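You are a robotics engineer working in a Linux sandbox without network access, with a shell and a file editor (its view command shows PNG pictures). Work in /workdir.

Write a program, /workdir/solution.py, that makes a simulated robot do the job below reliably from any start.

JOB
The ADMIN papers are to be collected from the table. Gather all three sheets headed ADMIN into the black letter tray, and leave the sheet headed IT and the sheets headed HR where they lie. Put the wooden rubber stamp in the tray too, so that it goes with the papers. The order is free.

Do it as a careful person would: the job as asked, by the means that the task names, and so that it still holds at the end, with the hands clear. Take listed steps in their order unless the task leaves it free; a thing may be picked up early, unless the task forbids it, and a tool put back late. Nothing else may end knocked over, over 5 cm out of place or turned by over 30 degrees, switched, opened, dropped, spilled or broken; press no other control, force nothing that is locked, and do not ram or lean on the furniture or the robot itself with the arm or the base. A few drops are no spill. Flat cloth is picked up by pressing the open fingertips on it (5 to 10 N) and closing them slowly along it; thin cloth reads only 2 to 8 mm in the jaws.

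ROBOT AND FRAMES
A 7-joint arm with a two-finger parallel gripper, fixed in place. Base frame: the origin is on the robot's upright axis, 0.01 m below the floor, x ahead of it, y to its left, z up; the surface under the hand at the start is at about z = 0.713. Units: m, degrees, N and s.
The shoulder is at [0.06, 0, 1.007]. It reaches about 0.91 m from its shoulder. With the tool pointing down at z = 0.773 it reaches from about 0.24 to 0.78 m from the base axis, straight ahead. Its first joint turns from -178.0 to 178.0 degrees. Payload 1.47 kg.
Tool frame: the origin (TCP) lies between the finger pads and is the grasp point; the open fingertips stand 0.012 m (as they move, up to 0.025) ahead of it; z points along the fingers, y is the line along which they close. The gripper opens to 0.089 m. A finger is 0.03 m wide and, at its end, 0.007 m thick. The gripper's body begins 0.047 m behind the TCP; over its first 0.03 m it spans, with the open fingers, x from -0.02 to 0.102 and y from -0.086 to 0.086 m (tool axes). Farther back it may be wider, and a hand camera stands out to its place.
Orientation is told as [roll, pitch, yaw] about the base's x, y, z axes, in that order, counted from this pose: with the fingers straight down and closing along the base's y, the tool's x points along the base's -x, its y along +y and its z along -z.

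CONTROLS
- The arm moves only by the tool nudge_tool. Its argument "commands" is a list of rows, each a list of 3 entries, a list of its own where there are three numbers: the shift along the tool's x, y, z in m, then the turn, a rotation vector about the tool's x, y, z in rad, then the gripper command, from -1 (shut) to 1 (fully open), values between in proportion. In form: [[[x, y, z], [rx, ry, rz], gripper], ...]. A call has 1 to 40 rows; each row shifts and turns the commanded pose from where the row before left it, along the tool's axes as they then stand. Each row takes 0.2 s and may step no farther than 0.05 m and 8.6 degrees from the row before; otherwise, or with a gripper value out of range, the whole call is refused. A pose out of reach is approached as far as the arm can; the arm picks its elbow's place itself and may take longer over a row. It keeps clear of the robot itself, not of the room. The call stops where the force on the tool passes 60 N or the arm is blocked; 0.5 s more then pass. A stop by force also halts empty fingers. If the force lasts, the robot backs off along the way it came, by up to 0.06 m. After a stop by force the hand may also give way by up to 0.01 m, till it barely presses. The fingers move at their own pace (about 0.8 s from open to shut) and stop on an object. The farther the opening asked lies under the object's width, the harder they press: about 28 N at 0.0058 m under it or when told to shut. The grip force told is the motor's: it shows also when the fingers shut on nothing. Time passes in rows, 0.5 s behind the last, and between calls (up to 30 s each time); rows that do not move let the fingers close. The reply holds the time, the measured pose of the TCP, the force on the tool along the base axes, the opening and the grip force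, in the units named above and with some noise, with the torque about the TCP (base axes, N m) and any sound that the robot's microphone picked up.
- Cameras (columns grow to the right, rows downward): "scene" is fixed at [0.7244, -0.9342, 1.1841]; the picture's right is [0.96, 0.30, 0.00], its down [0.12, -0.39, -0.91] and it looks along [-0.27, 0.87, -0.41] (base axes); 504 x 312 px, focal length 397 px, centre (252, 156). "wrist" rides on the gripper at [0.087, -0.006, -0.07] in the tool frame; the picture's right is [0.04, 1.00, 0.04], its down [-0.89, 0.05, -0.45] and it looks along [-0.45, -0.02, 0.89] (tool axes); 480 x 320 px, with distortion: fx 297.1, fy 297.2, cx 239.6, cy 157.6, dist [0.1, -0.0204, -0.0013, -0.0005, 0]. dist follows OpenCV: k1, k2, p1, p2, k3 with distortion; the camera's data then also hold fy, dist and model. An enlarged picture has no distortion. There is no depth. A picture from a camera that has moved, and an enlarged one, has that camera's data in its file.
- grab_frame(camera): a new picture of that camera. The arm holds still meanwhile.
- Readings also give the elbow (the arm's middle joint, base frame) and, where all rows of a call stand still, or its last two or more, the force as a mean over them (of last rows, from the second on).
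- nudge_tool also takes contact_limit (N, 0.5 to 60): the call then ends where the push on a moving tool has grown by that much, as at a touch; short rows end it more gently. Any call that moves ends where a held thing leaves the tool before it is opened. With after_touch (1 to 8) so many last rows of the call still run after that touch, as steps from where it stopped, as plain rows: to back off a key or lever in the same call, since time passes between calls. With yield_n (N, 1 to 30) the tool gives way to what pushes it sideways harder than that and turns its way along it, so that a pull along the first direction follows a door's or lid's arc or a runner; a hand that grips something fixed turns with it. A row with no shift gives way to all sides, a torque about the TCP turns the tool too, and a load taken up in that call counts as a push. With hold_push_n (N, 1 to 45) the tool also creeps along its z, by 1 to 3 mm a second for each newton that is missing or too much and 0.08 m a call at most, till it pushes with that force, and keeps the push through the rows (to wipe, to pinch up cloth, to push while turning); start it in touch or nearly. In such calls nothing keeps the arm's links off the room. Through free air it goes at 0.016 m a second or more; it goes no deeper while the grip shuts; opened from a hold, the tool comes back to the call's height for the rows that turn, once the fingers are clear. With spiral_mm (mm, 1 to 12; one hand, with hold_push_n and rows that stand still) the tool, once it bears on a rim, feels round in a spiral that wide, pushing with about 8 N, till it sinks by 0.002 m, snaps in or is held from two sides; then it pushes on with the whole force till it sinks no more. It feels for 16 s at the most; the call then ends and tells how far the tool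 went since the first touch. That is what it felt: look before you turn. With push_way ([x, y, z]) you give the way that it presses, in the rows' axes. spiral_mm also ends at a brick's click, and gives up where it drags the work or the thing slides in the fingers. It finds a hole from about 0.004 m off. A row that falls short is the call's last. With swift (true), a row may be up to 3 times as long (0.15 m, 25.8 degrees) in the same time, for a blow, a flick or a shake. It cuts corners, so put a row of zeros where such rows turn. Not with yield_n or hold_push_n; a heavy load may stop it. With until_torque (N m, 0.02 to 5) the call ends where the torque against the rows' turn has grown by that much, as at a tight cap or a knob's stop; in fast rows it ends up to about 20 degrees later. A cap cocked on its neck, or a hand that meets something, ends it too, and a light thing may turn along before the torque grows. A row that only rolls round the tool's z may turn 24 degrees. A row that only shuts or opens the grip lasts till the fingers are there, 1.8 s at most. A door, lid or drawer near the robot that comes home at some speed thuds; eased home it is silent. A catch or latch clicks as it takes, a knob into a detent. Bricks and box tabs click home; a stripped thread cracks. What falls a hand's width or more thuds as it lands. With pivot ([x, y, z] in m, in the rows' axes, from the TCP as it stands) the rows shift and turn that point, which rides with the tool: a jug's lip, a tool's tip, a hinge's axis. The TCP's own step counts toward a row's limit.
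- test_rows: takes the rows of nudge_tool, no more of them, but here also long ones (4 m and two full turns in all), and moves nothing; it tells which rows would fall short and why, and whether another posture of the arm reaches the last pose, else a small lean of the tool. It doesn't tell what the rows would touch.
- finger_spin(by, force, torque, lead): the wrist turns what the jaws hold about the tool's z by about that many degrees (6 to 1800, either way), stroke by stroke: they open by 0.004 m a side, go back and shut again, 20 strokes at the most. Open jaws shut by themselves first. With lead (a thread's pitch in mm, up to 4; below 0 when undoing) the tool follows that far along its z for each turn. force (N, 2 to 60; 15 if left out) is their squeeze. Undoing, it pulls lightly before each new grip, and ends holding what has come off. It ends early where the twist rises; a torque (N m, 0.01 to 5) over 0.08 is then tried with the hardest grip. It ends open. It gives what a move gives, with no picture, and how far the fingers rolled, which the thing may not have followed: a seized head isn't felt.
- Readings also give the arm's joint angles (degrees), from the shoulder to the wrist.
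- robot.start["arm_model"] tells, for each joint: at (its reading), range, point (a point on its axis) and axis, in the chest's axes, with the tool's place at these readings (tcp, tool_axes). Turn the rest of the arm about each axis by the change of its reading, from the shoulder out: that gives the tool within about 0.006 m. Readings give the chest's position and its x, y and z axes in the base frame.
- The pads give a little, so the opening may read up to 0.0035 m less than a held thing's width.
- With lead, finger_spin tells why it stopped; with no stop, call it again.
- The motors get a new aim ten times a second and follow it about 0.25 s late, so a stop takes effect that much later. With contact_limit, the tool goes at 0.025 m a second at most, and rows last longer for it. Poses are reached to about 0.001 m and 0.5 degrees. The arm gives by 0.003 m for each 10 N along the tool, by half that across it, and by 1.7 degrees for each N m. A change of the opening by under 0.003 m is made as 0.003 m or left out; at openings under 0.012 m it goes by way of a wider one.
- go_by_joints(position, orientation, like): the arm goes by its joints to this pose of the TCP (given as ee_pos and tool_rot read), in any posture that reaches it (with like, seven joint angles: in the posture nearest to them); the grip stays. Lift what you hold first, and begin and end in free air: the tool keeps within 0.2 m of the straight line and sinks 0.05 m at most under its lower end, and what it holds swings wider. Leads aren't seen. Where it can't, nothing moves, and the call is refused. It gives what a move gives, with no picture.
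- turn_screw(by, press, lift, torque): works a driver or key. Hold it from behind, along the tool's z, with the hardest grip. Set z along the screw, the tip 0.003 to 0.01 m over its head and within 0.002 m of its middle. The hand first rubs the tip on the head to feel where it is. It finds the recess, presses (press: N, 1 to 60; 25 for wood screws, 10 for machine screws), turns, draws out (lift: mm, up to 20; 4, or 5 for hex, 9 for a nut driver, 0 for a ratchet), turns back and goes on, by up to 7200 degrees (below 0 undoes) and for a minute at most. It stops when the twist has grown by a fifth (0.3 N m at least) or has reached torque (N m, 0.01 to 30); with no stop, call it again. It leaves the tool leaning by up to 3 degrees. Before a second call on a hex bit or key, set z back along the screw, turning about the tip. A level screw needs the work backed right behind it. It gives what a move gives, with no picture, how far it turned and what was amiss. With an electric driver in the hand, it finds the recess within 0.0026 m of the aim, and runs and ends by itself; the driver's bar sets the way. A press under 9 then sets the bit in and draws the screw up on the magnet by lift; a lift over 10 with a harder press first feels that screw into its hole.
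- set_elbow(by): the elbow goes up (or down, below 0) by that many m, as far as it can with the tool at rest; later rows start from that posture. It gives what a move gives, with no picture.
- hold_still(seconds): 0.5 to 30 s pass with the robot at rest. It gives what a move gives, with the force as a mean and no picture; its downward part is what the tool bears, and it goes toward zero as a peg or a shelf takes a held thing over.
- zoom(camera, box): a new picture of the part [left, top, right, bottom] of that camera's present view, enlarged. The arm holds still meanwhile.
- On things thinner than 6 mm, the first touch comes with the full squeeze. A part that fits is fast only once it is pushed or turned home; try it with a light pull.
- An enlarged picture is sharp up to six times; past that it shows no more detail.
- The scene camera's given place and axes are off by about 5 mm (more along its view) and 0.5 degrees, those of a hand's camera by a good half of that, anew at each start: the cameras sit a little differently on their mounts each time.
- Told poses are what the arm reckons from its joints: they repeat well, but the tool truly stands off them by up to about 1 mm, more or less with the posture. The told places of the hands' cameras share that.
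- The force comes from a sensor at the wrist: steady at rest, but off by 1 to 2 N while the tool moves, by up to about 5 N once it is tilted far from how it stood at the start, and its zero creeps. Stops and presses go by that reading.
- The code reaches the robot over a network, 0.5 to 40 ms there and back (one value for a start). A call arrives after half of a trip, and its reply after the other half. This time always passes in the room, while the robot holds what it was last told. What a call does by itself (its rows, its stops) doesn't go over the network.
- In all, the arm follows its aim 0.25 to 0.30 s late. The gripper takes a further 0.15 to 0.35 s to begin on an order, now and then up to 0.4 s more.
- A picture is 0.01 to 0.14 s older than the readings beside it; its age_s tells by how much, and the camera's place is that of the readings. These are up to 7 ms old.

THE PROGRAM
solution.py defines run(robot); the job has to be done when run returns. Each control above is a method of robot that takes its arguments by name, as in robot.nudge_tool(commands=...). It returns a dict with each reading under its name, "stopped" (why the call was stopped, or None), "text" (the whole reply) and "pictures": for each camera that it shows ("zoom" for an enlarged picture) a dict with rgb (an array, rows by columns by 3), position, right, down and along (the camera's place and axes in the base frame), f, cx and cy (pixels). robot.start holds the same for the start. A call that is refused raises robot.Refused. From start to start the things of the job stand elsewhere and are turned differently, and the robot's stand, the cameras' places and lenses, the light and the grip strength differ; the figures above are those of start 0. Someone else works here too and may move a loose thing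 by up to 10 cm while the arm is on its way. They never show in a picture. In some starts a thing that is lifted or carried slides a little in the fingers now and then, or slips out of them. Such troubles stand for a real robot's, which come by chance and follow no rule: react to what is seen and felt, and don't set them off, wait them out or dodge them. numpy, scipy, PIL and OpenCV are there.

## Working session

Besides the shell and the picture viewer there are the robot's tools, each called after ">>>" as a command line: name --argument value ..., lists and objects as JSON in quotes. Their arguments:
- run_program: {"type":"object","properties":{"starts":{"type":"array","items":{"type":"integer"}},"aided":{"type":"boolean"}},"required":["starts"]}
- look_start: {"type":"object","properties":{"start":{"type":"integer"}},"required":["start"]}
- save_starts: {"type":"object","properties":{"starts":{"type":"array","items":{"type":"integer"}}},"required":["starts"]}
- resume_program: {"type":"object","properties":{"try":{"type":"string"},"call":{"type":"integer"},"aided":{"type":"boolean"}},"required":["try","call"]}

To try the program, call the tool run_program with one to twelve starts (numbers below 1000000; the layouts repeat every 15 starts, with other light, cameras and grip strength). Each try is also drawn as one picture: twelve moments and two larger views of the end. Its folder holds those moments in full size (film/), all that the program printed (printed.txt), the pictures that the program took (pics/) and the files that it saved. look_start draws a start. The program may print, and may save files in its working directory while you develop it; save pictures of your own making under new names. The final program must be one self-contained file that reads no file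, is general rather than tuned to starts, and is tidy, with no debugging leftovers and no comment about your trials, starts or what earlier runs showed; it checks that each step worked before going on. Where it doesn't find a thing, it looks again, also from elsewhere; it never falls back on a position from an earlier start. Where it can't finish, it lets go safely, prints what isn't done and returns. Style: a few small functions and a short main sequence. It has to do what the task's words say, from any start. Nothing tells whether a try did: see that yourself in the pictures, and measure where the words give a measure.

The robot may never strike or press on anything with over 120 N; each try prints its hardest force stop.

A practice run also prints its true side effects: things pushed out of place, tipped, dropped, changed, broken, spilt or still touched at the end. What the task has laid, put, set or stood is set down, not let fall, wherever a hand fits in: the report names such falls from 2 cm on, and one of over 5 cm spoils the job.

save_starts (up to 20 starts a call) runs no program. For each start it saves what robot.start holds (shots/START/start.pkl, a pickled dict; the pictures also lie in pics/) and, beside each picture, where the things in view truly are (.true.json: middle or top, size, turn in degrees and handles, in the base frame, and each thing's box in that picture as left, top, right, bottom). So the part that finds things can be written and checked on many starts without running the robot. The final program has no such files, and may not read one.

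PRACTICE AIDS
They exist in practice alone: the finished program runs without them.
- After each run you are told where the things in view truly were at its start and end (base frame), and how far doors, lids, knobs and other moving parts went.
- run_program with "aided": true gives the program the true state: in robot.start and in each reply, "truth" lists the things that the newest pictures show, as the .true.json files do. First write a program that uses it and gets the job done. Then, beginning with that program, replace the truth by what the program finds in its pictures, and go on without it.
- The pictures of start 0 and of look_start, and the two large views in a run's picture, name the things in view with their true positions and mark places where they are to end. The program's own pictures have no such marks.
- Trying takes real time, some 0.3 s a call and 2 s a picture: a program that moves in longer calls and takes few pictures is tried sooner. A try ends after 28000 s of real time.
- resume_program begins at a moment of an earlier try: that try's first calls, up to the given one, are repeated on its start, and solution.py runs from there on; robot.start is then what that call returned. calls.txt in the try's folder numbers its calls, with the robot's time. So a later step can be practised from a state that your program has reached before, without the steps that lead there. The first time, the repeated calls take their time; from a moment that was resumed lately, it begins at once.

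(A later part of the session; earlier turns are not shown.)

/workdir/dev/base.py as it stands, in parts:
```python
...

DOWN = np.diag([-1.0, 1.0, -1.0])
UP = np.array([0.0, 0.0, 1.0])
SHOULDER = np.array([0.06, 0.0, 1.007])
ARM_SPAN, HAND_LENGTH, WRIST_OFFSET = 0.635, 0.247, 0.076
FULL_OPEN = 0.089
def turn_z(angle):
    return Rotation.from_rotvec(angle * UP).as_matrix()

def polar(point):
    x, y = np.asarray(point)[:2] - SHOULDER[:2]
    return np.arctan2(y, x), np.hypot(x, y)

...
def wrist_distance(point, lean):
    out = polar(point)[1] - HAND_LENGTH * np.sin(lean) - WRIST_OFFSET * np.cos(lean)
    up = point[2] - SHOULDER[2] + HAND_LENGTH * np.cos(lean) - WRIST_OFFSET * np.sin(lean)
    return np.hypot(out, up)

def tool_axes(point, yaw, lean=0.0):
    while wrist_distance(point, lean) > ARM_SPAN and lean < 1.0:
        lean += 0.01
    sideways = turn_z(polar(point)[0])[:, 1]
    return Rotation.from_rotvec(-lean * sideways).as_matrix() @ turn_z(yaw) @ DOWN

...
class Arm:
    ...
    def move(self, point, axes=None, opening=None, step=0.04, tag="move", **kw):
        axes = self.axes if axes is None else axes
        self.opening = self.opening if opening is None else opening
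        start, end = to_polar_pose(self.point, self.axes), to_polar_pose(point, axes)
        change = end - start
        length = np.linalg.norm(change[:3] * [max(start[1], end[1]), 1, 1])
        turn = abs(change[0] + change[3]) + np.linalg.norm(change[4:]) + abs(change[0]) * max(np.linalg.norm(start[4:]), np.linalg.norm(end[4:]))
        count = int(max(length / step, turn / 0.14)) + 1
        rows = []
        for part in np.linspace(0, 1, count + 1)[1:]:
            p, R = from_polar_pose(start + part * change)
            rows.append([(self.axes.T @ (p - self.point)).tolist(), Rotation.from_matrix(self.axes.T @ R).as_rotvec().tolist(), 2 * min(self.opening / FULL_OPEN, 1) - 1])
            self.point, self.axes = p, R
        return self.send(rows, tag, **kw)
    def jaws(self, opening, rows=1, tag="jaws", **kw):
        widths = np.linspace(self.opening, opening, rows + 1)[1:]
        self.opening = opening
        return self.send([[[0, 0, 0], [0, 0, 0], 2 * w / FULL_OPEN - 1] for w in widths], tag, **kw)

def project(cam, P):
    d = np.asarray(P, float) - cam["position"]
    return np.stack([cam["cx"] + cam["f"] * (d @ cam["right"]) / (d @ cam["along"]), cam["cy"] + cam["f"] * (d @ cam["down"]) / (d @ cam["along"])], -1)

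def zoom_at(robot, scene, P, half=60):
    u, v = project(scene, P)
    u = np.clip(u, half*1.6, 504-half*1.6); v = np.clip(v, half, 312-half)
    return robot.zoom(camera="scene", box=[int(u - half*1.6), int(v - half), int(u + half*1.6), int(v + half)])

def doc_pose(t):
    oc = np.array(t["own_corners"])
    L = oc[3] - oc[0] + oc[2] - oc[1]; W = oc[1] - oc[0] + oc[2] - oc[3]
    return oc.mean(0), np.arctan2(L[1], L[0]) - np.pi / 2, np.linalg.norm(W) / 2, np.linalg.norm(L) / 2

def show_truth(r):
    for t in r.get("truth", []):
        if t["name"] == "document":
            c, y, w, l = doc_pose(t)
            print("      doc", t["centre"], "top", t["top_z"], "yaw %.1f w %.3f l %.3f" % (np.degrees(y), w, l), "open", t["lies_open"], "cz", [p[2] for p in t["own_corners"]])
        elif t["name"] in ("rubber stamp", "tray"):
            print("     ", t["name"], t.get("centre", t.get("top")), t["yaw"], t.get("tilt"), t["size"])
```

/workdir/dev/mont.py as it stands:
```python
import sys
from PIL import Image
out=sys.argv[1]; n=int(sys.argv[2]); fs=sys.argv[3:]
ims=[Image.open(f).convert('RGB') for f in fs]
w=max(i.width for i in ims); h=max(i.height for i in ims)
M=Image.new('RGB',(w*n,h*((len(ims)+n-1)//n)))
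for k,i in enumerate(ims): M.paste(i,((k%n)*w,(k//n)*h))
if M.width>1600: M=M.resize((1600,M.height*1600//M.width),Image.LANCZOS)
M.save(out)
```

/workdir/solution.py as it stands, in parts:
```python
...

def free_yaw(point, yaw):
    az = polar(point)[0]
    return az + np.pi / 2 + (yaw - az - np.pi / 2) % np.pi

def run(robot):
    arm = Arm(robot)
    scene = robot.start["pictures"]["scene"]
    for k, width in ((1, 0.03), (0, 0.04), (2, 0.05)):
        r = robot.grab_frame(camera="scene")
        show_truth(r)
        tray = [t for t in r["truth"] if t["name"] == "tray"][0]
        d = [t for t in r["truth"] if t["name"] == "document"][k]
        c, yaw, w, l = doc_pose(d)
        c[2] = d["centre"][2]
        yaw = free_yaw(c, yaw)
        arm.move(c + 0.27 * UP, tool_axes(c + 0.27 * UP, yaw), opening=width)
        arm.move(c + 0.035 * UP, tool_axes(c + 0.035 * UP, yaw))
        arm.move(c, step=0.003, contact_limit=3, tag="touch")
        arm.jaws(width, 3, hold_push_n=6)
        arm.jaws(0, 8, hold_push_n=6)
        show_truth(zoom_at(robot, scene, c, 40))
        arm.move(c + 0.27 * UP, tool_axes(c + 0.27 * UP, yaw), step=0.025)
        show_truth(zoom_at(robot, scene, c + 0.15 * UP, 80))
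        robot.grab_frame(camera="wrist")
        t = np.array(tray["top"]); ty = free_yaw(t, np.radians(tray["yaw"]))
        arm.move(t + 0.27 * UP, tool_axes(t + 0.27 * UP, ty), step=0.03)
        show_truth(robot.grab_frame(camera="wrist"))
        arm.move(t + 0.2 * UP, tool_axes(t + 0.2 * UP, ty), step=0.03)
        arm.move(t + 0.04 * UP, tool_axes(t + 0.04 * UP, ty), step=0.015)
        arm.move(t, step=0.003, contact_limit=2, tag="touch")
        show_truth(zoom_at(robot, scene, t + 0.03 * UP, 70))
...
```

>>> run_program --starts '[2,7,14]' --aided true

```text
start 2: the program ran to its end; ended at 106 s after 58 calls; force stops 0; side effects: none; picture: runs/005_start2/film.png
truly, at the start (base frame, m): document middle [0.489, 0.005, 0.796], its own corners [[0.436, -0.18, 0.796], [0.645, -0.107, 0.796], [0.543, 0.189, 0.798], [0.334, 0.117, 0.797]], 100% lying open; tray top [0.607, -0.41, 0.8], turned -94.0 degrees; document middle [0.586, 0.022, 0.797], its own corners [[0.533, -0.163, 0.797], [0.742, -0.09, 0.796], [0.639, 0.206, 0.797], [0.43, 0.133, 0.797]], 100% lying open; document middle [0.681, 0.039, 0.796], its own corners [[0.615, -0.141, 0.796], [0.829, -0.083, 0.802], [0.746, 0.219, 0.799], [0.533, 0.161, 0.796]], 100% lying open; rubber stamp middle [0.311, -0.528, 0.837], turned -175.0 degrees
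truly, at the end (base frame, m): document middle [0.49, 0.005, 0.796], its own corners [[0.437, -0.179, 0.796], [0.646, -0.107, 0.801], [0.543, 0.189, 0.803], [0.334, 0.117, 0.797]], 100% lying open; tray top [0.597, -0.41, 0.8], turned -94.0 degrees; document middle [0.61, -0.348, 0.838], its own corners [[0.465, -0.229, 0.863], [0.456, -0.44, 0.803], [0.746, -0.471, 0.801], [0.774, -0.268, 0.883]], 95% lying open; document middle [0.681, 0.039, 0.796], its own corners [[0.606, -0.138, 0.796], [0.822, -0.09, 0.802], [0.756, 0.216, 0.799], [0.539, 0.168, 0.796]], 100% lying open; rubber stamp middle [0.311, -0.528, 0.837], turned -175.0 degrees; letter tray middle [0.597, -0.41, 0.828], turned -94.0 degrees; punch lever middle [0.552, -0.761, 0.865], turned to -0.0 degrees (shut 0.0, open 30.0); marker cap middle [0.932, -0.365, 0.803], turned 5.0 degrees; hole punch middle [0.545, -0.753, 0.82], turned -139.0 degrees; marker middle [0.928, -0.315, 0.803], turned 5.0 degrees; silver clip jaw middle [0.924, -0.552, 0.809], turned to -0.0 degrees (shut 0.0, open 30.0)
truly, parts that move: punch lever turns from 0 (shut) to 30 (open) degrees: -0 at the start, -0 to -0 on the way, -0 at the end; silver clip jaw turns from 0 (shut) to 30 (open) degrees: -0 at the start, -0 to -0 on the way, -0 at the end; black clip jaw turns from 0 (shut) to 30 (open) degrees: -0 at the start, -0 to -0 on the way, -0 at the end
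0.336, 1.039] top 1.071 yaw -90.2 w 0.216 l 0.273 open 0.89 cz [1.044, 0.982, 1.009, 1.037]
      doc [0.681, 0.039, 0.796] top 0.802 yaw 12.3 w 0.222 l 0.313 open 1.0 cz [0.796, 0.802, 0.799, 0.796]
      rubber stamp [0.311, -0.528, 0.837] -175.0 0 [0.065, 0.033, 0.082]
[ 162.9] move: t=90.9 p=[0.5964, -0.4104, 0.9994] r=[-2.7, 1.5, 85.9] err=[-0.6 -0.4 -0.6] [ 0.3  -0.07  0.07] F=[-0.8, -0.1, -0.2] T=[0.0, -0.12, 0.03] o=0.0016 ff=28.4 J=[-14, 56, -62, 47, 48, 93, 40] stop= 
[ 171.7] move: t=93.6 p=[0.5962, -0.4109, 0.8403] r=[-0.1, -0.1, 85.8] err=[-0.8 -0.9  0.3] [ 0.1 -0.1  0.2] F=[-0.6, 0.0, -0.1] T=[0.02, -0.11, 0.02] o=0.0016 ff=28.0 J=[-8, 64, -58, 63, 52, 78, 35] stop= 
[ 177.2] touch: t=95.1 p=[0.5975, -0.4104, 0.8318] r=[-0.1, -0.1, 85.8] err=[ 0.5 -0.4 31.8] [ 0.1 -0.1  0.2] F=[-0.6, -0.2, -0.1] T=[0.04, -0.1, 0.02] o=0.0016 ff=27.6 J=[-8, 64, -58, 63, 52, 77, 35] stop=stopped in row 5: the force on the tool changed by as much as was aske 
      doc [0.49, 0.005, 0.796] top 0.803 yaw 19.2 w 0.221 l 0.313 open 1.0 cz [0.796, 0.801, 0.803, 0.797]
      tray [0.597, -0.41, 0.8] -94.0 None [0.235, 0.324]
      doc [0.615, -0.342, 0.838] top 0.901 yaw -95.1 w 0.211 l 0.281 open 0.85 cz [0.862, 0.8, 0.8, 0.901]
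      doc [0.681, 0.039, 0.796] top 0.802 yaw 12.3 w 0.222 l 0.313 open 1.0 cz [0.796, 0.802, 0.799, 0.796]
      rubber stamp [0.311, -0.528, 0.837] -175.0 0 [0.065, 0.033, 0.082]
[ 198.8] jaws: t=102.9 p=[0.5971, -0.4099, 0.8236] r=[-0.1, -0.1, 85.8] err=[ 0.1  0.1 -8.2] [ 0.1 -0.1  0.2] F=[-0.68, -0.2, -0.65] T=[0.01, -0.12, 0.01] o=0.0545 ff=0.1 J=[-8, 65, -58, 63, 52, 76, 35] stop= 
[ 203.0] move: t=104.8 p=[0.5957, -0.4101, 1.0693] r=[-7.8, 5.1, 85.6] err=[-1.3 -0.1 -0.7] [0.12 0.08 0.05] F=[-0.6, -0.2, -1.2] T=[0.02, -0.12, 0.02] o=0.0545 ff=0.1 J=[-12, 49, -63, 47, 46, 92, 41] stop= 
      doc [0.49, 0.005, 0.796] top 0.803 yaw 19.2 w 0.221 l 0.313 open 1.0 cz [0.796, 0.801, 0.803, 0.797]
      tray [0.597, -0.41, 0.8] -94.0 None [0.235, 0.324]
      doc [0.61, -0.348, 0.838] top 0.883 yaw -96.7 w 0.220 l 0.302 open 0.95 cz [0.863, 0.803, 0.801, 0.883]
      doc [0.681, 0.039, 0.796] top 0.802 yaw 12.3 w 0.222 l 0.313 open 1.0 cz [0.796, 0.802, 0.799, 0.796]
      rubber stamp [0.311, -0.528, 0.837] -175.0 0 [0.065, 0.033, 0.082]
[ 204.5] jaws: t=106.3 p=[0.5957, -0.41, 1.0699] r=[-7.9, 5.1, 85.6] err=[-1.3  0.  -0.1] [0.22 0.08 0.05] F=[-0.62, 0.05, -0.09] T=[-0.01, -0.09, 0.01] o=0.0 ff=21.7 J=[-12, 49, -63, 47, 46, 92, 41] stop=

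start 7: the program crashed; ended at 71 s after 39 calls; force stops 0; side effects: none; picture: runs/005_start7/film.png
truly, at the start (base frame, m): document middle [0.492, 0.099, 0.772], its own corners [[0.461, -0.086, 0.772], [0.656, 0.008, 0.772], [0.522, 0.284, 0.774], [0.328, 0.19, 0.772]], 100% lying open; tray top [0.741, -0.372, 0.775], turned 104.0 degrees; document middle [0.583, 0.126, 0.773], its own corners [[0.553, -0.058, 0.773], [0.748, 0.037, 0.772], [0.613, 0.311, 0.772], [0.419, 0.216, 0.772]], 100% lying open; document middle [0.673, 0.154, 0.772], its own corners [[0.631, -0.028, 0.772], [0.831, 0.053, 0.777], [0.716, 0.337, 0.774], [0.516, 0.255, 0.772]], 100% lying open; rubber stamp middle [0.4, -0.2, 0.812], turned 149.0 degrees
truly, at the end (base frame, m): document middle [0.494, 0.096, 0.772], its own corners [[0.466, -0.089, 0.772], [0.659, 0.008, 0.777], [0.522, 0.281, 0.779], [0.329, 0.184, 0.772]], 100% lying open; tray top [0.741, -0.372, 0.775], turned 104.0 degrees; document middle [0.786, -0.405, 0.809], its own corners [[0.623, -0.466, 0.788], [0.789, -0.581, 0.853], [0.958, -0.338, 0.795], [0.772, -0.235, 0.804]], 95% lying open; document middle [0.673, 0.155, 0.772], its own corners [[0.633, -0.028, 0.772], [0.832, 0.056, 0.777], [0.714, 0.338, 0.774], [0.514, 0.254, 0.772]], 100% lying open; rubber stamp middle [0.4, -0.2, 0.812], turned 149.0 degrees; letter tray middle [0.741, -0.372, 0.804], turned 104.0 degrees; punch lever middle [0.655, -0.639, 0.839], turned to -0.0 degrees (shut 0.0, open 30.0); three key middle [0.784, -0.616, 0.787], slid to -0.0 (shut 0.0, open 0.002); calculator middle [0.819, -0.602, 0.779], turned -91.0 degrees; six key middle [0.811, -0.616, 0.787], slid to -0.0 (shut 0.0, open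 0.002); nine key middle [0.838, -0.617, 0.787], slid to -0.0 (shut 0.0, open 0.002); plus key middle [0.757, -0.643, 0.787], slid to -0.0 (shut 0.0, open 0.002); minus key middle [0.784, -0.644, 0.787], slid to -0.0 (shut 0.0, open 0.002); punch pins middle [0.621, -0.645, 0.814], slid to -0.0 (shut 0.0, open 0.008); times key middle [0.81, -0.644, 0.787], slid to -0.0 (shut 0.0, open 0.002); marker cap middle [0.964, -0.208, 0.778], turned 12.0 degrees
truly, parts that move: punch lever turns from 0 (shut) to 30 (open) degrees: -0 at the start, -0 to -0 on the way, -0 at the end; three key slides from 0 (shut) to 2 (open) mm: -0 at the start, -0 to -0 on the way, -0 at the end; six key slides from 0 (shut) to 2 (open) mm: -0 at the start, -0 to -0 on the way, -0 at the end; nine key slides from 0 (shut) to 2 (open) mm: -0 at the start, -0 to -0 on the way, -0 at the end; plus key slides from 0 (shut) to 2 (open) mm: -0 at the start, -0 to -0 on the way, -0 at the end; minus key slides from 0 (shut) to 2 (open) mm: -0 at the start, -0 to -0 on the way, -0 at the end; times key slides from 0 (shut) to 2 (open) mm: -0 at the start, -0 to -0 on the way, -0 at the end; divide key slides from 0 (shut) to 2 (open) mm: -0 at the start, -0 to -0 on the way, -0 at the end
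27.9 J=[-11, 71, -43, 47, 46, 58, 32] stop= 
[ 130.6] touch: t=64.8 p=[0.7415, -0.3719, 0.8074] r=[-12.6, 11.4, 102.9] err=[ 0.5  0.1 32.4] [ 0.24  0.2  -0.16] F=[0.2, -0.4, 0.8] T=[0.01, 0.04, 0.03] o=0.0015 ff=27.5 J=[-12, 71, -42, 47, 46, 57, 32] stop=stopped in row 5: the force on the tool changed by as much as was aske 
      doc [0.494, 0.096, 0.772] top 0.779 yaw 26.6 w 0.216 l 0.305 open 1.0 cz [0.772, 0.777, 0.779, 0.772]
      tray [0.741, -0.372, 0.775] 104.0 None [0.244, 0.335]
      doc [0.764, -0.446, 0.82] top 0.892 yaw -55.5 w 0.149 l 0.199 open 0.54 cz [0.786, 0.86, 0.889, 0.799]
      doc [0.673, 0.155, 0.772] top 0.777 yaw 22.8 w 0.216 l 0.306 open 1.0 cz [0.772, 0.777, 0.774, 0.772]
      rubber stamp [0.4, -0.2, 0.812] 149.0 0 [0.064, 0.033, 0.08]
[ 141.8] jaws: t=68.0 p=[0.7418, -0.3715, 0.8051] r=[-12.3, 11.0, 103.1] err=[ 0.8  0.5 -2.3] [-0.02 -0.23 -0.27] F=[0.46, 0.19, 1.77] T=[0.05, 0.03, 0.01] o=0.0444 ff=0.1 J=[-12, 72, -42, 45, 46, 58, 32] stop= 
[ 148.1] move: t=70.5 p=[0.7417, -0.3713, 1.041] r=[-20.9, 18.4, 100.8] err=[ 0.7  0.7 -4. ] [ 0.01  0.09 -0.24] F=[-0.1, -0.2, -0.3] T=[0.01, -0.04, 0.02] o=0.0444 ff=0.0 J=[-10, 52, -45, 46, 40, 64, 34] stop= 
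      doc [0.494, 0.096, 0.772] top 0.779 yaw 26.6 w 0.216 l 0.305 open 1.0 cz [0.772, 0.777, 0.779, 0.772]
      tray [0.741, -0.372, 0.775] 104.0 None [0.244, 0.335]
      doc [0.786, -0.405, 0.809] top 0.854 yaw -33.9 w 0.209 l 0.286 open 0.95 cz [0.788, 0.853, 0.795, 0.804]
      doc [0.673, 0.155, 0.772] top 0.777 yaw 22.8 w 0.216 l 0.306 open 1.0 cz [0.772, 0.777, 0.774, 0.772]
      rubber stamp [0.4, -0.2, 0.812] 149.0 0 [0.064, 0.033, 0.08]
      doc [0.494, 0.096, 0.772] top 0.779 yaw 26.6 w 0.216 l 0.305 open 1.0 cz [0.772, 0.777, 0.779, 0.772]
      doc [0.786, -0.405, 0.809] top 0.854 yaw -33.9 w 0.209 l 0.286 open 0.95 cz [0.788, 0.853, 0.795, 0.804]
      doc [0.673, 0.155, 0.772] top 0.777 yaw 22.8 w 0.216 l 0.306 open 1.0 cz [0.772, 0.777, 0.774, 0.772]
      rubber stamp [0.4, -0.2, 0.812] 149.0 0 [0.064, 0.033, 0.08]
Traceback (most recent call last):
  File "solution.py", line 118, in run
    tray = [t for t in r["truth"] if t["name"] == "tray"][0]
           ~~~~~~~~~~~~~~~~~~~~~~~~~~~~~~~~~~~~~~~~~~~~~~^^^
IndexError: list index out of range

start 14: the program ran to its end; ended at 99 s after 58 calls; force stops 0; side effects: none; picture: runs/005_start14/film.png
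truly, at the start (base frame, m): document middle [0.463, 0.051, 0.722], its own corners [[0.435, -0.122, 0.722], [0.617, -0.033, 0.722], [0.49, 0.224, 0.724], [0.308, 0.134, 0.722]], 100% lying open; tray top [0.638, -0.325, 0.725], turned 172.0 degrees; document middle [0.548, 0.077, 0.723], its own corners [[0.522, -0.096, 0.723], [0.703, -0.005, 0.722], [0.575, 0.251, 0.722], [0.394, 0.16, 0.722]], 100% lying open; document middle [0.632, 0.104, 0.722], its own corners [[0.594, -0.067, 0.722], [0.78, 0.011, 0.727], [0.67, 0.275, 0.724], [0.484, 0.197, 0.722]], 100% lying open; rubber stamp middle [0.315, -0.341, 0.759], turned 49.0 degrees; letter tray middle [0.638, -0.325, 0.751], turned 172.0 degrees; lid middle [0.474, -0.68, 0.924], turned -64.0 degrees
truly, at the end (base frame, m): document middle [0.435, 0.044, 0.722], its own corners [[0.388, -0.125, 0.722], [0.579, -0.057, 0.726], [0.482, 0.212, 0.728], [0.292, 0.144, 0.722]], 100% lying open; tray top [0.636, -0.338, 0.725], turned 172.0 degrees; document middle [0.641, -0.32, 0.737], its own corners [[0.512, -0.43, 0.748], [0.707, -0.48, 0.725], [0.765, -0.206, 0.76], [0.569, -0.173, 0.764]], 99% lying open; document middle [0.648, -0.287, 0.758], its own corners [[0.538, -0.33, 0.749], [0.736, -0.353, 0.729], [0.761, -0.202, 0.759], [0.565, -0.175, 0.765]], 57% lying open; rubber stamp middle [0.315, -0.341, 0.759], turned 49.0 degrees; letter tray middle [0.636, -0.338, 0.751], turned 172.0 degrees; punch lever middle [0.615, -0.632, 0.785], turned to -0.0 degrees (shut 0.0, open 30.0); clear key middle [0.737, -0.583, 0.736], slid to -0.0 (shut 0.0, open 0.002); one key middle [0.762, -0.579, 0.736], slid to -0.0 (shut 0.0, open 0.002); black clip jaw middle [0.909, -0.339, 0.734], turned to -0.0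 degrees (shut 0.0, open 30.0); four key middle [0.787, -0.576, 0.736], slid to -0.0 (shut 0.0, open 0.002); lid middle [0.474, -0.68, 0.924], turned -64.0 degrees; letter clip middle [0.916, -0.339, 0.729], turned -95.0 degrees; zero key middle [0.741, -0.608, 0.736], slid to -0.0 (shut 0.0, open 0.002); seven key middle [0.811, -0.572, 0.736], slid to -0.0 (shut 0.0, open 0.002); two key middle [0.765, -0.605, 0.736], slid to -0.0 (shut 0.0, open 0.002)
truly, parts that move: punch lever turns from 0 (shut) to 30 (open) degrees: -0 at the start, -0 to -0 on the way, -0 at the end; black clip jaw turns from 0 (shut) to 30 (open) degrees: -0 at the start, -0 to -0 on the way, -0 at the end; clear key slides from 0 (shut) to 2 (open) mm: -0 at the start, -0 to -0 on the way, -0 at the end; one key slides from 0 (shut) to 2 (open) mm: -0 at the start, -0 to -0 on the way, -0 at the end; four key slides from 0 (shut) to 2 (open) mm: -0 at the start, -0 to -0 on the way, -0 at the end; zero key slides from 0 (shut) to 2 (open) mm: -0 at the start, -0 to -0 on the way, -0 at the end; seven key slides from 0 (shut) to 2 (open) mm: -0 at the start, -0 to -0 on the way, -0 at the end; two key slides from 0 (shut) to 2 (open) mm: -0 at the start, -0 to -0 on the way, -0 at the end
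  doc [0.634, -0.34, 0.736] top 0.773 yaw -5.8 w 0.199 l 0.271 open 0.98 cz [0.731, 0.725, 0.75, 0.773]
      doc [0.638, -0.328, 0.916] top 0.988 yaw -7.8 w 0.202 l 0.087 open 0.31 cz [0.847, 0.845, 0.87, 0.855]
      rubber stamp [0.315, -0.341, 0.759] 49.0 0 [0.06, 0.03, 0.075]
[ 192.5] move: t=87.4 p=[0.6362, -0.3382, 0.9251] r=[0.1, 0.1, 172.1] err=[ 0.2 -0.2  0.1] [-0.1  0.1 -0.1] F=[-0.1, 0.5, 0.2] T=[-0.08, -0.02, 0.02] o=0.0016 ff=21.4 J=[-32, 44, 2, 61, -2, 75, -22] stop= 
[ 204.6] move: t=90.2 p=[0.6362, -0.3379, 0.7658] r=[0.1, 0.1, 172.1] err=[0.2 0.1 0.8] [-0.1  0.1 -0.1] F=[0.0, 0.2, 0.4] T=[-0.03, -0.05, 0.01] o=0.0016 ff=21.3 J=[-33, 53, 4, 72, -4, 56, -20] stop= 
[ 214.0] touch: t=92.0 p=[0.6363, -0.3376, 0.7552] r=[0.1, 0.1, 172.1] err=[ 0.3  0.4 30.2] [-0.1  0.1 -0.1] F=[0.0, 0.2, 1.3] T=[-0.02, -0.03, 0.02] o=0.0016 ff=21.4 J=[-33, 54, 4, 72, -4, 54, -20] stop=stopped in row 6: the force on the tool changed by as much as was aske 
      doc [0.435, 0.044, 0.722] top 0.728 yaw 19.7 w 0.202 l 0.286 open 1.0 cz [0.722, 0.726, 0.728, 0.722]
      tray [0.636, -0.338, 0.725] 172.0 None [0.216, 0.297]
      doc [0.639, -0.337, 0.737] top 0.802 yaw -15.2 w 0.190 l 0.270 open 0.96 cz [0.747, 0.725, 0.756, 0.802]
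      doc [0.642, -0.31, 0.744] top 0.805 yaw -12.7 w 0.200 l 0.137 open 0.48 cz [0.739, 0.732, 0.756, 0.805]
      rubber stamp [0.315, -0.341, 0.759] 49.0 0 [0.06, 0.03, 0.075]
[ 231.4] jaws: t=95.4 p=[0.6359, -0.3384, 0.7518] r=[0.0, 0.1, 172.1] err=[-0.1 -0.4 -3.4] [ 0.   0.1 -0.1] F=[-0.1, 0.09, 0.98] T=[-0.04, -0.01, 0.0] o=0.0548 ff=0.1 J=[-33, 54, 4, 72, -4, 54, -20] stop= 
[ 237.4] move: t=97.5 p=[0.6359, -0.338, 0.9945] r=[0.1, 0.5, 172.1] err=[-0.1 -0.  -0.5] [ 0.12 -0.03 -0.1 ] F=[-0.1, 0.2, 0.1] T=[-0.04, -0.03, 0.0] o=0.0548 ff=0.1 J=[-32, 45, 4, 48, -3, 87, -22] stop= 
      doc [0.435, 0.044, 0.722] top 0.728 yaw 19.7 w 0.202 l 0.286 open 1.0 cz [0.722, 0.726, 0.728, 0.722]
      tray [0.636, -0.338, 0.725] 172.0 None [0.216, 0.297]
      doc [0.641, -0.32, 0.737] top 0.764 yaw -12.2 w 0.200 l 0.273 open 0.99 cz [0.748, 0.725, 0.76, 0.764]
      doc [0.648, -0.287, 0.758] top 0.801 yaw -9.6 w 0.199 l 0.157 open 0.57 cz [0.749, 0.729, 0.759, 0.765]
      rubber stamp [0.315, -0.341, 0.759] 49.0 0 [0.06, 0.03, 0.075]
[ 239.1] jaws: t=99.1 p=[0.6358, -0.3378, 0.9944] r=[0.1, 0.4, 172.1] err=[-0.2  0.2 -0.6] [ 0.12 -0.13 -0.1 ] F=[-0.07, 0.3, -0.15] T=[-0.05, -0.03, 0.0] o=0.0 ff=19.5 J=[-32, 45, 4, 47, -3, 87, -21] stop=
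```

```bash
cd /workdir; ls runs
```

```text
002_start6
003_start6
004_start6
005_start14
005_start2
005_start7
```

```bash
cd /workdir; for s in 2 14; do echo == $s; grep -E "jaws|touch" runs/005_start$s/printed.txt | sed -E 's/ r=\[[^]]*\]//; s/J=.*//' | cut -c9-170; done; ls runs/005_start14/pics/*.png | wc -l; python3 dev/mont.py v/a.png 4 $(ls runs/005_start14/pics/*zoom.png) $(ls runs/005_start2/pics/*zoom.png)
```

```text
== 2
 touch: t=8.1 p=[0.5867, 0.0213, 0.8212] err=[ 0.7 -0.2 24.2] [ 0.2  -0.2  -0.11] F=[-0.3, 0.3, 0.6] T=[-0.03, -0.05, 0.01] o=0.0299 ff=0.1 
 jaws: t=9.4 p=[0.5868, 0.0214, 0.821] err=[ 0.8 -0.1 -0.2] [ 0.1  -0.   -0.01] F=[-1.27, -0.27, 5.87] T=[-0.02, -0.09, 0.01] o=0.0299 ff=0.0 
 jaws: t=18.1 p=[0.5869, 0.0216, 0.8208] err=[ 0.9  0.1 -0.4] [-0.1  -0.    0.09] F=[-0.46, 0.3, 5.94] T=[0.0, -0.04, 0.0] o=0.0 ff=23.1 
 touch: t=31.4 p=[0.6063, -0.41, 0.8231] err=[-0.7 -0.  23.1] [-0.2 -0.1  0.2] F=[-0.9, 0.4, 0.4] T=[-0.04, -0.09, 0.01] o=0.0 ff=22.4 
 jaws: t=33.5 p=[0.6064, -0.4104, 0.8233] err=[-0.6 -0.4  0.2] [-0.1 -0.2  0.1] F=[-0.95, 0.22, 2.16] T=[0.01, -0.06, 0.02] o=0.0352 ff=0.2 
 touch: t=42.9 p=[0.49, 0.0038, 0.8206] err=[ 0.2 -0.5 24.6] [0.1  0.   0.27] F=[-0.3, -0.3, 0.2] T=[0.04, -0.03, 0.01] o=0.0405 ff=0.1 
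 jaws: t=44.0 p=[0.4902, 0.004, 0.8205] err=[ 0.5 -0.3 -0.1] [0.1  0.1  0.27] F=[-1.83, -0.49, 6.86] T=[0.02, 0.0, 0.01] o=0.0405 ff=0.4 
 jaws: t=47.5 p=[0.4904, 0.0039, 0.8207] err=[ 0.6 -0.4  0.1] [0.1  0.3  0.07] F=[-0.81, 0.01, 6.02] T=[-0.04, 0.0, 0.0] o=0.0 ff=23.4 
 touch: t=60.4 p=[0.6138, -0.4108, 0.8233] err=[-0.2  0.2 23.3] [ 0.4 -0.2  0.1] F=[-0.8, -0.3, 0.2] T=[0.05, -0.07, 0.01] o=0.0 ff=22.3 
 jaws: t=63.5 p=[0.614, -0.4102, 0.8222] err=[-0.   0.8 -1.1] [ 0.1 -0.2  0. ] F=[0.11, -0.01, 1.86] T=[-0.01, -0.07, -0.01] o=0.0453 ff=0.1 
 touch: t=73.0 p=[0.6822, 0.0387, 0.8191] err=[ 1.  -0.1 23.1] [0.1  0.   0.26] F=[-0.3, -0.3, 0.3] T=[0.06, -0.03, 0.0] o=0.0504 ff=0.4 
 jaws: t=74.2 p=[0.6826, 0.0387, 0.8189] err=[ 1.4 -0.1 -0.2] [0.1  0.2  0.25] F=[-0.99, 0.06, 4.87] T=[0.03, 0.06, 0.01] o=0.0504 ff=0.3 
 jaws: t=82.9 p=[0.6831, 0.039, 0.8209] err=[1.9 0.2 1.8] [-0.1   0.5  -0.04] F=[-0.76, 0.4, 6.14] T=[-0.02, -0.07, 0.01] o=0.0055 ff=4.3 
 touch: t=95.1 p=[0.5975, -0.4104, 0.8318] err=[ 0.5 -0.4 31.8] [ 0.1 -0.1  0.2] F=[-0.6, -0.2, -0.1] T=[0.04, -0.1, 0.02] o=0.0016 ff=27.6 
 jaws: t=102.9 p=[0.5971, -0.4099, 0.8236] err=[ 0.1  0.1 -8.2] [ 0.1 -0.1  0.2] F=[-0.68, -0.2, -0.65] T=[0.01, -0.12, 0.01] o=0.0545 ff=0.1 
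 jaws: t=106.3 p=[0.5957, -0.41, 1.0699] err=[-1.3  0.  -0.1] [0.22 0.08 0.05] F=[-0.62, 0.05, -0.09] T=[-0.01, -0.09, 0.01] o=0.0 ff=21.7 
== 14
 touch: t=9.3 p=[0.549, 0.0785, 0.7475] err=[ 0.5  1.  24.5] [-0.1  -0.    0.07] F=[-0.3, 0.0, 0.8] T=[-0.01, -0.01, 0.0] o=0.0296 ff=0.2 
 jaws: t=10.5 p=[0.5494, 0.0781, 0.7473] err=[ 0.9  0.6 -0.2] [-0.1  -0.    0.07] F=[-2.18, 0.46, 6.16] T=[0.05, 0.1, 0.01] o=0.0296 ff=0.5 
 jaws: t=18.2 p=[0.5503, 0.0777, 0.7468] err=[ 1.8  0.2 -0.7] [-0.    0.2   0.17] F=[-0.97, -0.31, 5.78] T=[-0.04, 0.03, -0.01] o=0.0 ff=20.2 
 touch: t=30.9 p=[0.6374, -0.3253, 0.7491] err=[-0.6 -0.3 24.1] [ 0.3 -0.1 -0.1] F=[-0.1, 0.0, 0.5] T=[-0.02, -0.04, 0.0] o=0.0 ff=19.5 
 jaws: t=33.7 p=[0.6371, -0.3248, 0.7493] err=[-0.9  0.2  0.2] [ 0.1 -0.  -0.1] F=[0.08, 0.64, 2.18] T=[-0.06, 0.03, 0.0] o=0.0344 ff=0.0 
 touch: t=44.1 p=[0.4642, 0.0511, 0.7465] err=[ 0.2  0.6 24.5] [0.1  0.1  0.14] F=[0.1, 0.1, 0.8] T=[-0.03, 0.0, 0.0] o=0.0396 ff=0.6 
 jaws: t=45.3 p=[0.4649, 0.0513, 0.7465] err=[0.9 0.8 0. ] [-0.    0.1   0.14] F=[-1.3, -0.13, 6.16] T=[-0.04, 0.07, 0.0] o=0.0396 ff=0.4 
 jaws: t=50.1 p=[0.4659, 0.0512, 0.7472] err=[1.9 0.7 0.7] [-0.    0.4   0.24] F=[-0.23, 0.19, 6.01] T=[-0.05, -0.06, 0.0] o=0.0016 ff=24.8 
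 touch: t=62.5 p=[0.6354, -0.3379, 0.7567] err=[-0.6  0.1 31.7] [0.  0.  0.1] F=[-0.3, 0.3, 0.6] T=[-0.04, -0.04, 0.02] o=0.0016 ff=25.5 
 jaws: t=65.9 p=[0.6354, -0.3378, 0.7501] err=[-0.6  0.2 -6.6] [0.1 0.2 0.1] F=[0.0, 0.26, 0.81] T=[-0.02, -0.03, -0.01] o=0.0444 ff=0.1 
 touch: t=74.6 p=[0.6325, 0.0998, 0.7451] err=[ 0.2  0.3 23.1] [-0.    0.1   0.08] F=[-0.3, 0.5, 0.8] T=[-0.05, -0.02, -0.01] o=0.0496 ff=0.6 
 jaws: t=75.8 p=[0.6337, 0.1001, 0.7451] err=[1.5 0.6 0. ] [-0.1   0.2   0.08] F=[-1.48, 0.11, 4.94] T=[-0.02, 0.05, 0.01] o=0.0496 ff=0.3 
 jaws: t=79.8 p=[0.6342, 0.1005, 0.7467] err=[2.  1.  1.6] [ 0.2   0.2  -0.22] F=[-0.1, -0.13, 6.3] T=[-0.04, 0.01, -0.01] o=0.0016 ff=21.6 
 touch: t=92.0 p=[0.6363, -0.3376, 0.7552] err=[ 0.3  0.4 30.2] [-0.1  0.1 -0.1] F=[0.0, 0.2, 1.3] T=[-0.02, -0.03, 0.02] o=0.0016 ff=21.4 
 jaws: t=95.4 p=[0.6359, -0.3384, 0.7518] err=[-0.1 -0.4 -3.4] [ 0.   0.1 -0.1] F=[-0.1, 0.09, 0.98] T=[-0.04, -0.01, 0.0] o=0.0548 ff=0.1 
 jaws: t=99.1 p=[0.6358, -0.3378, 0.9944] err=[-0.2  0.2 -0.6] [ 0.12 -0.13 -0.1 ] F=[-0.07, 0.3, -0.15] T=[-0.05, -0.03, 0.0] o=0.0 ff=19.5 
23
```

View /workdir/v/a.png

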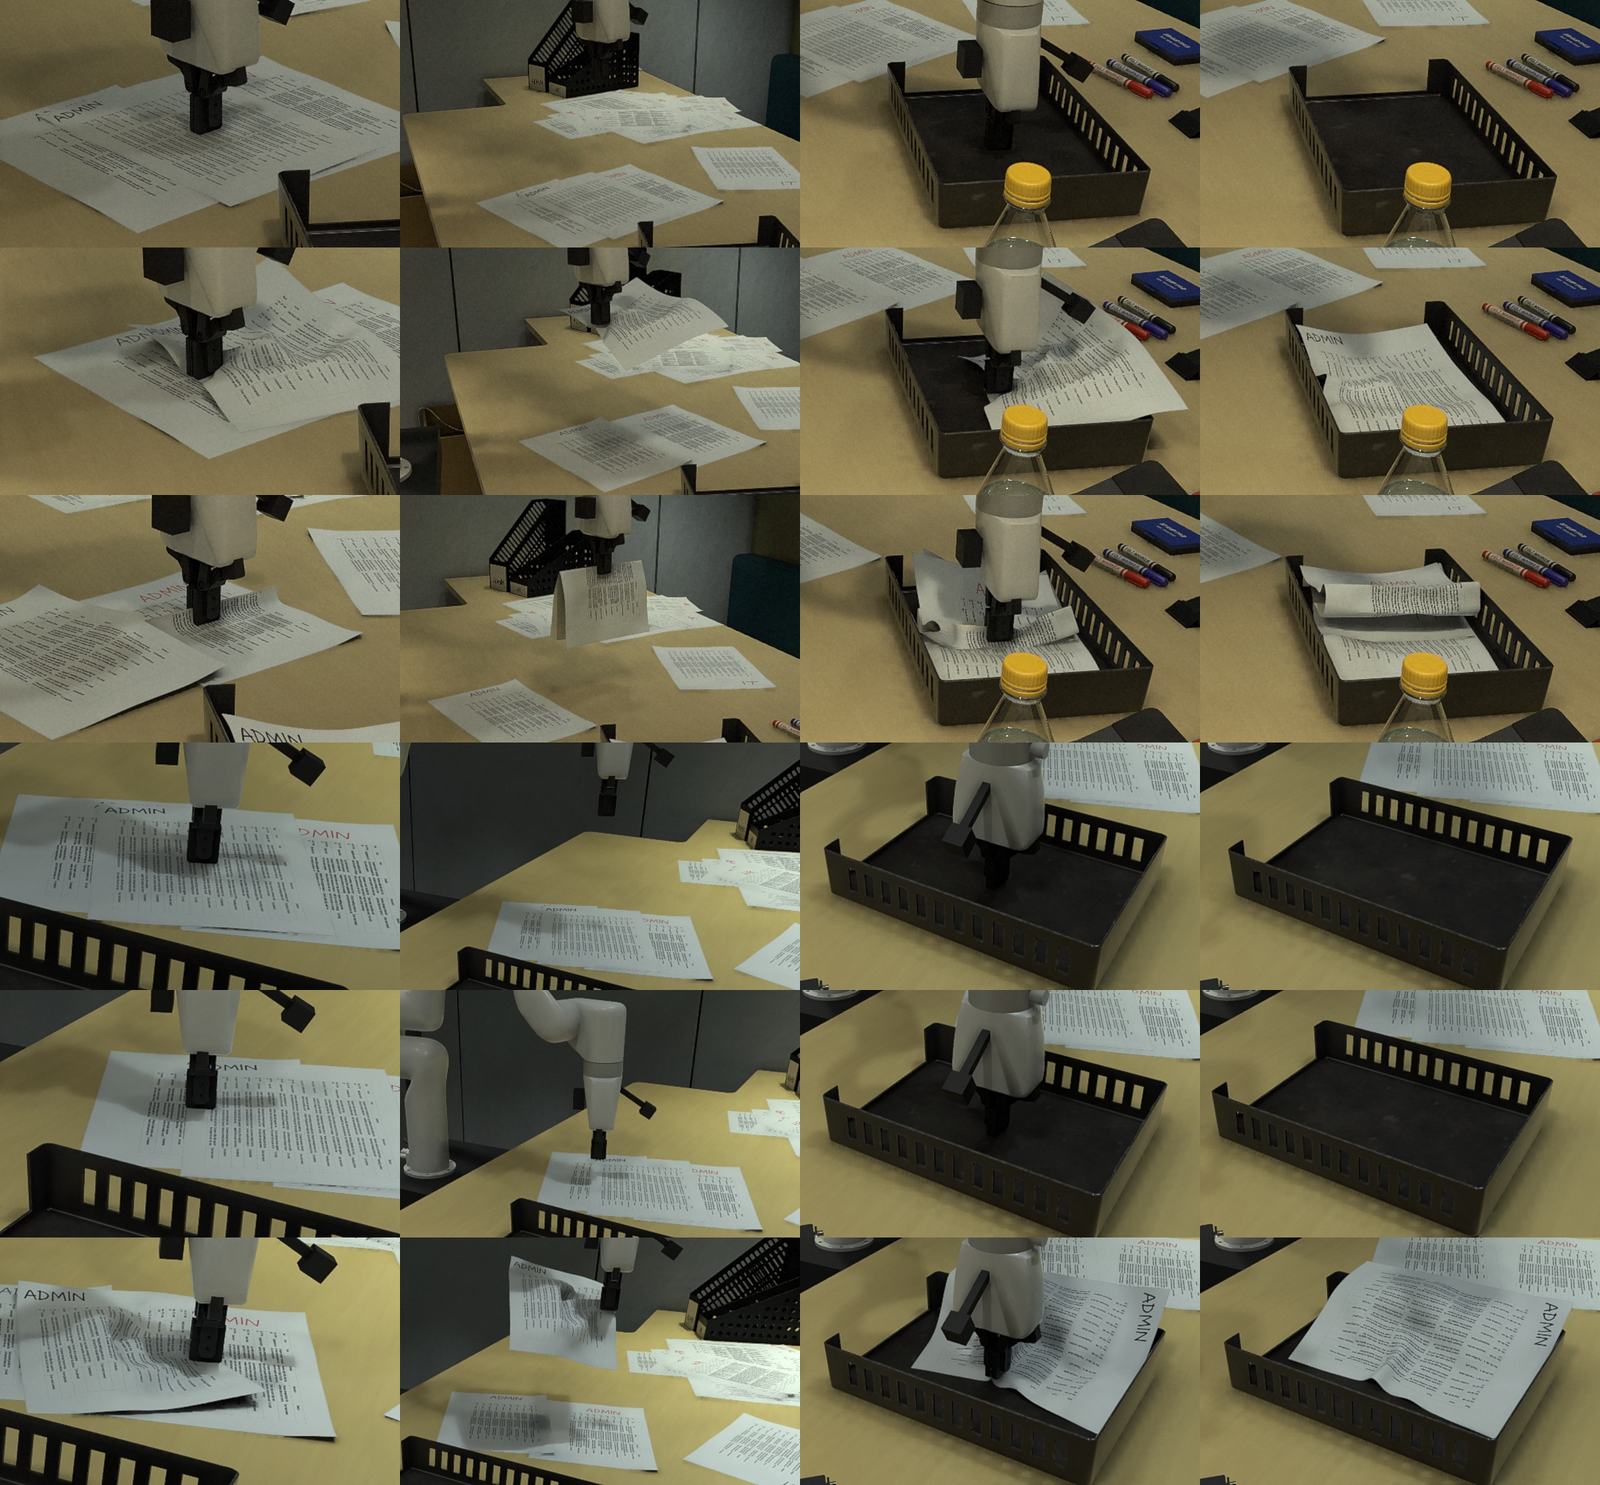

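```bash
cd /workdir; python3 - <<'EOF'
s=open('dev/base.py').read()
s=s.replace("""        change = end - start
""","""        rolled = np.pi - np.radians(self.reading["joint angles"][6])
        start[3] += 2 * np.pi * np.round((rolled - start[3]) / (2 * np.pi))
        change = end - start
""")
s=s.replace("DOWN = np.diag","""import builtins
def print(*a, **k):
    k.pop('flush', None)
    with open('log.txt', 'a') as f:
        builtins.print(*a, file=f, **k)

DOWN = np.diag""",1)
s+='''
def free_yaw(point, yaw):
    az = polar(point)[0]
    return az + np.pi / 2 + (yaw - az - np.pi / 2) % np.pi

LENS = np.array([0.087, -0.006, -0.07])
SHOTS = []
def keep(tag, r):
    SHOTS.append((tag, r))
    pickle.dump(SHOTS, open("shots.pkl", "wb"))
    return r

def look_from(arm, lens, tag, lean=0.38):
    az = polar(lens)[0]
    while True:
        axes = Rotation.from_rotvec(-lean * turn_z(az)[:, 1]).as_matrix() @ turn_z(az + np.pi) @ DOWN
        point = lens - axes @ LENS
        if wrist_distance(point, lean) < ARM_SPAN or lean > 1.1:
            break
        lean += 0.02
    arm.move(point, axes, FULL_OPEN, tag="look " + tag)
    return keep(tag, arm.robot.grab_frame(camera="wrist"))

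def look_at(arm, target, roll, tag, distance=0.5):
    axes = turn_z(polar(target)[0] + roll) @ Rotation.from_rotvec([0, 0.15, 0]).as_matrix() @ DOWN
    along = axes @ [-0.38, 0, 0.925]
    point = target - distance * along - axes @ LENS
    arm.move(point, axes, FULL_OPEN, tag="look " + tag)
    return keep(tag, arm.robot.grab_frame(camera="wrist"))
'''
open('dev/base.py','w').write(s)
EOF
cat > dev/e4.py <<'EOF'

def run(robot):
    arm = Arm(robot)
    scene = robot.start["pictures"]["scene"]
    keep("start", robot.start)
    tray = [t for t in robot.start["truth"] if t["name"] == "tray"][0]
    docs = [t for t in robot.start["truth"] if t["name"] == "document"]
    stamp = [t for t in robot.start["truth"] if t["name"] == "rubber stamp"][0]
    table = stamp["foot_top_z"][0]
    arm.move(np.append(arm.point[:2], 1.17))
    for az in np.radians([-70, -30, 10, 50]):
        look_from(arm, SHOULDER + turn_z(az) @ [0.48, 0, 0.38], "survey", 0.6)
    pile = np.array(docs[1]["centre"])
    for roll in (0.6, 2 * np.pi - 0.6):
        look_at(arm, pile, roll, "calib")
    width = 0.06
    for k in (1, 0, 2):
        r = look_from(arm, np.array(tray["top"]) + 0.5 * UP, "tray")
        keep("scene", robot.grab_frame(camera="scene"))
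        tray = ([t for t in r["truth"] if t["name"] == "tray"] + [tray])[0]
        r = look_from(arm, pile + 0.5 * UP, "pile")
        show_truth(r)
        d = min([t for t in r["truth"] if t["name"] == "document"], key=lambda t: np.linalg.norm(np.subtract(t["centre"], docs[k]["centre"])))
        c, yaw, w, l = doc_pose(d)
        c[2] = d["centre"][2]
        oc = np.array(d["own_corners"])
        for e, (a, b) in enumerate(((2, 3), (0, 1))):
            u, v = project(r["pictures"]["wrist"], 0.4 * (oc[a] + oc[b]) + 0.2 * c)
            u = int(np.clip(u, 120, 360)); v = int(np.clip(v, 80, 240))
            keep("head%d" % e, robot.zoom(camera="wrist", box=[u - 120, v - 80, u + 120, v + 80]))
        yaw = free_yaw(c, yaw + TWIST)
        arm.move(c + 0.2 * UP, tool_axes(c + 0.2 * UP, yaw), opening=width)
        arm.move(c + 0.035 * UP, tool_axes(c + 0.035 * UP, yaw))
        arm.move(c, step=0.003, contact_limit=3, tag="touch")
        arm.jaws(width, 3, hold_push_n=6)
        arm.jaws(0, 12, hold_push_n=6)
        arm.move(c + 0.27 * UP, tool_axes(c + 0.27 * UP, yaw), step=0.025, tag="lift")
        show_truth(zoom_at(robot, scene, c + 0.15 * UP, 80))
        t = np.array(tray["top"]); ty = free_yaw(t, np.radians(tray["yaw"]) + TWIST)
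        arm.move(t + 0.27 * UP, tool_axes(t + 0.27 * UP, ty), step=0.03, tag="carry")
        show_truth(keep("held", robot.grab_frame(camera="wrist")))
        r = keep("sceneheld", robot.grab_frame(camera="scene"))
        tray = ([t for t in r["truth"] if t["name"] == "tray"] + [tray])[0]
        t = np.array(tray["top"]); ty = free_yaw(t, np.radians(tray["yaw"]) + TWIST)
        arm.move(t + 0.17 * UP, tool_axes(t + 0.17 * UP, ty), step=0.03)
        show_truth(zoom_at(robot, scene, t + 0.08 * UP, 80))
        arm.move(t + 0.033 * UP, tool_axes(t + 0.033 * UP, ty), step=0.015, tag="lower")
        arm.jaws(width + 0.01, 6)
        arm.move(t + 0.27 * UP, tool_axes(t + 0.27 * UP, ty), tag="leave")
        show_truth(zoom_at(robot, scene, t + 0.03 * UP, 70))
    r = look_from(arm, np.array(tray["top"]) + 0.5 * UP, "tray")
    show_truth(r)
    for h in (0.45, 0.32):
        r = look_from(arm, np.append(stamp["centre"][:2], table + h), "stamp")
        stamp = ([t for t in r["truth"] if t["name"] == "rubber stamp"] + [stamp])[0]
        show_truth(r)
    knob = np.array(stamp["handles"][0])
    yaw = polar(knob)[0] + np.pi + 0.8
    arm.move(knob + 0.2 * UP, tool_axes(knob, yaw), opening=0.065)
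    arm.move(knob + 0.08 * UP)
    r = keep("stampnear", robot.grab_frame(camera="wrist")); show_truth(r)
    r = robot.grab_frame(camera="scene")
    stamp = ([t for t in r["truth"] if t["name"] == "rubber stamp"] + [stamp])[0]
    knob = np.array(stamp["handles"][0])
    arm.move(knob + 0.08 * UP)
    arm.move(knob, step=0.015)
    keep("stampat", robot.grab_frame(camera="wrist"))
    arm.jaws(0)
    arm.move(knob + 0.11 * UP, step=0.02, tag="lift")
    show_truth(keep("stampheld", robot.grab_frame(camera="wrist")))
    along = turn_z(np.radians(tray["yaw"]))[:, 1]
    spot = min((t + s * 0.06 * along for s in (1, -1)), key=lambda p: polar(p)[1]) + (knob[2] - table) * UP
    yaw = polar(spot)[0] + np.pi + 0.8
    arm.move(spot + 0.11 * UP, tool_axes(spot + 0.11 * UP, yaw), step=0.03, tag="carry")
    arm.move(spot + 0.03 * UP, tool_axes(spot + 0.03 * UP, yaw), step=0.02)
    arm.move(spot - 0.01 * UP, step=0.003, contact_limit=3, tag="touch")
    arm.jaws(0.06)
    arm.move(spot + 0.15 * UP, tool_axes(spot + 0.15 * UP, yaw), step=0.02)
    show_truth(look_from(arm, np.array(tray["top"]) + 0.5 * UP, "tray"))
    zoom_at(robot, scene, t + 0.03 * UP, 70)
EOF
(cat dev/base.py; echo "TWIST = np.pi/2"; cat dev/e4.py) > solution.py
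```

```text
(no output)
```

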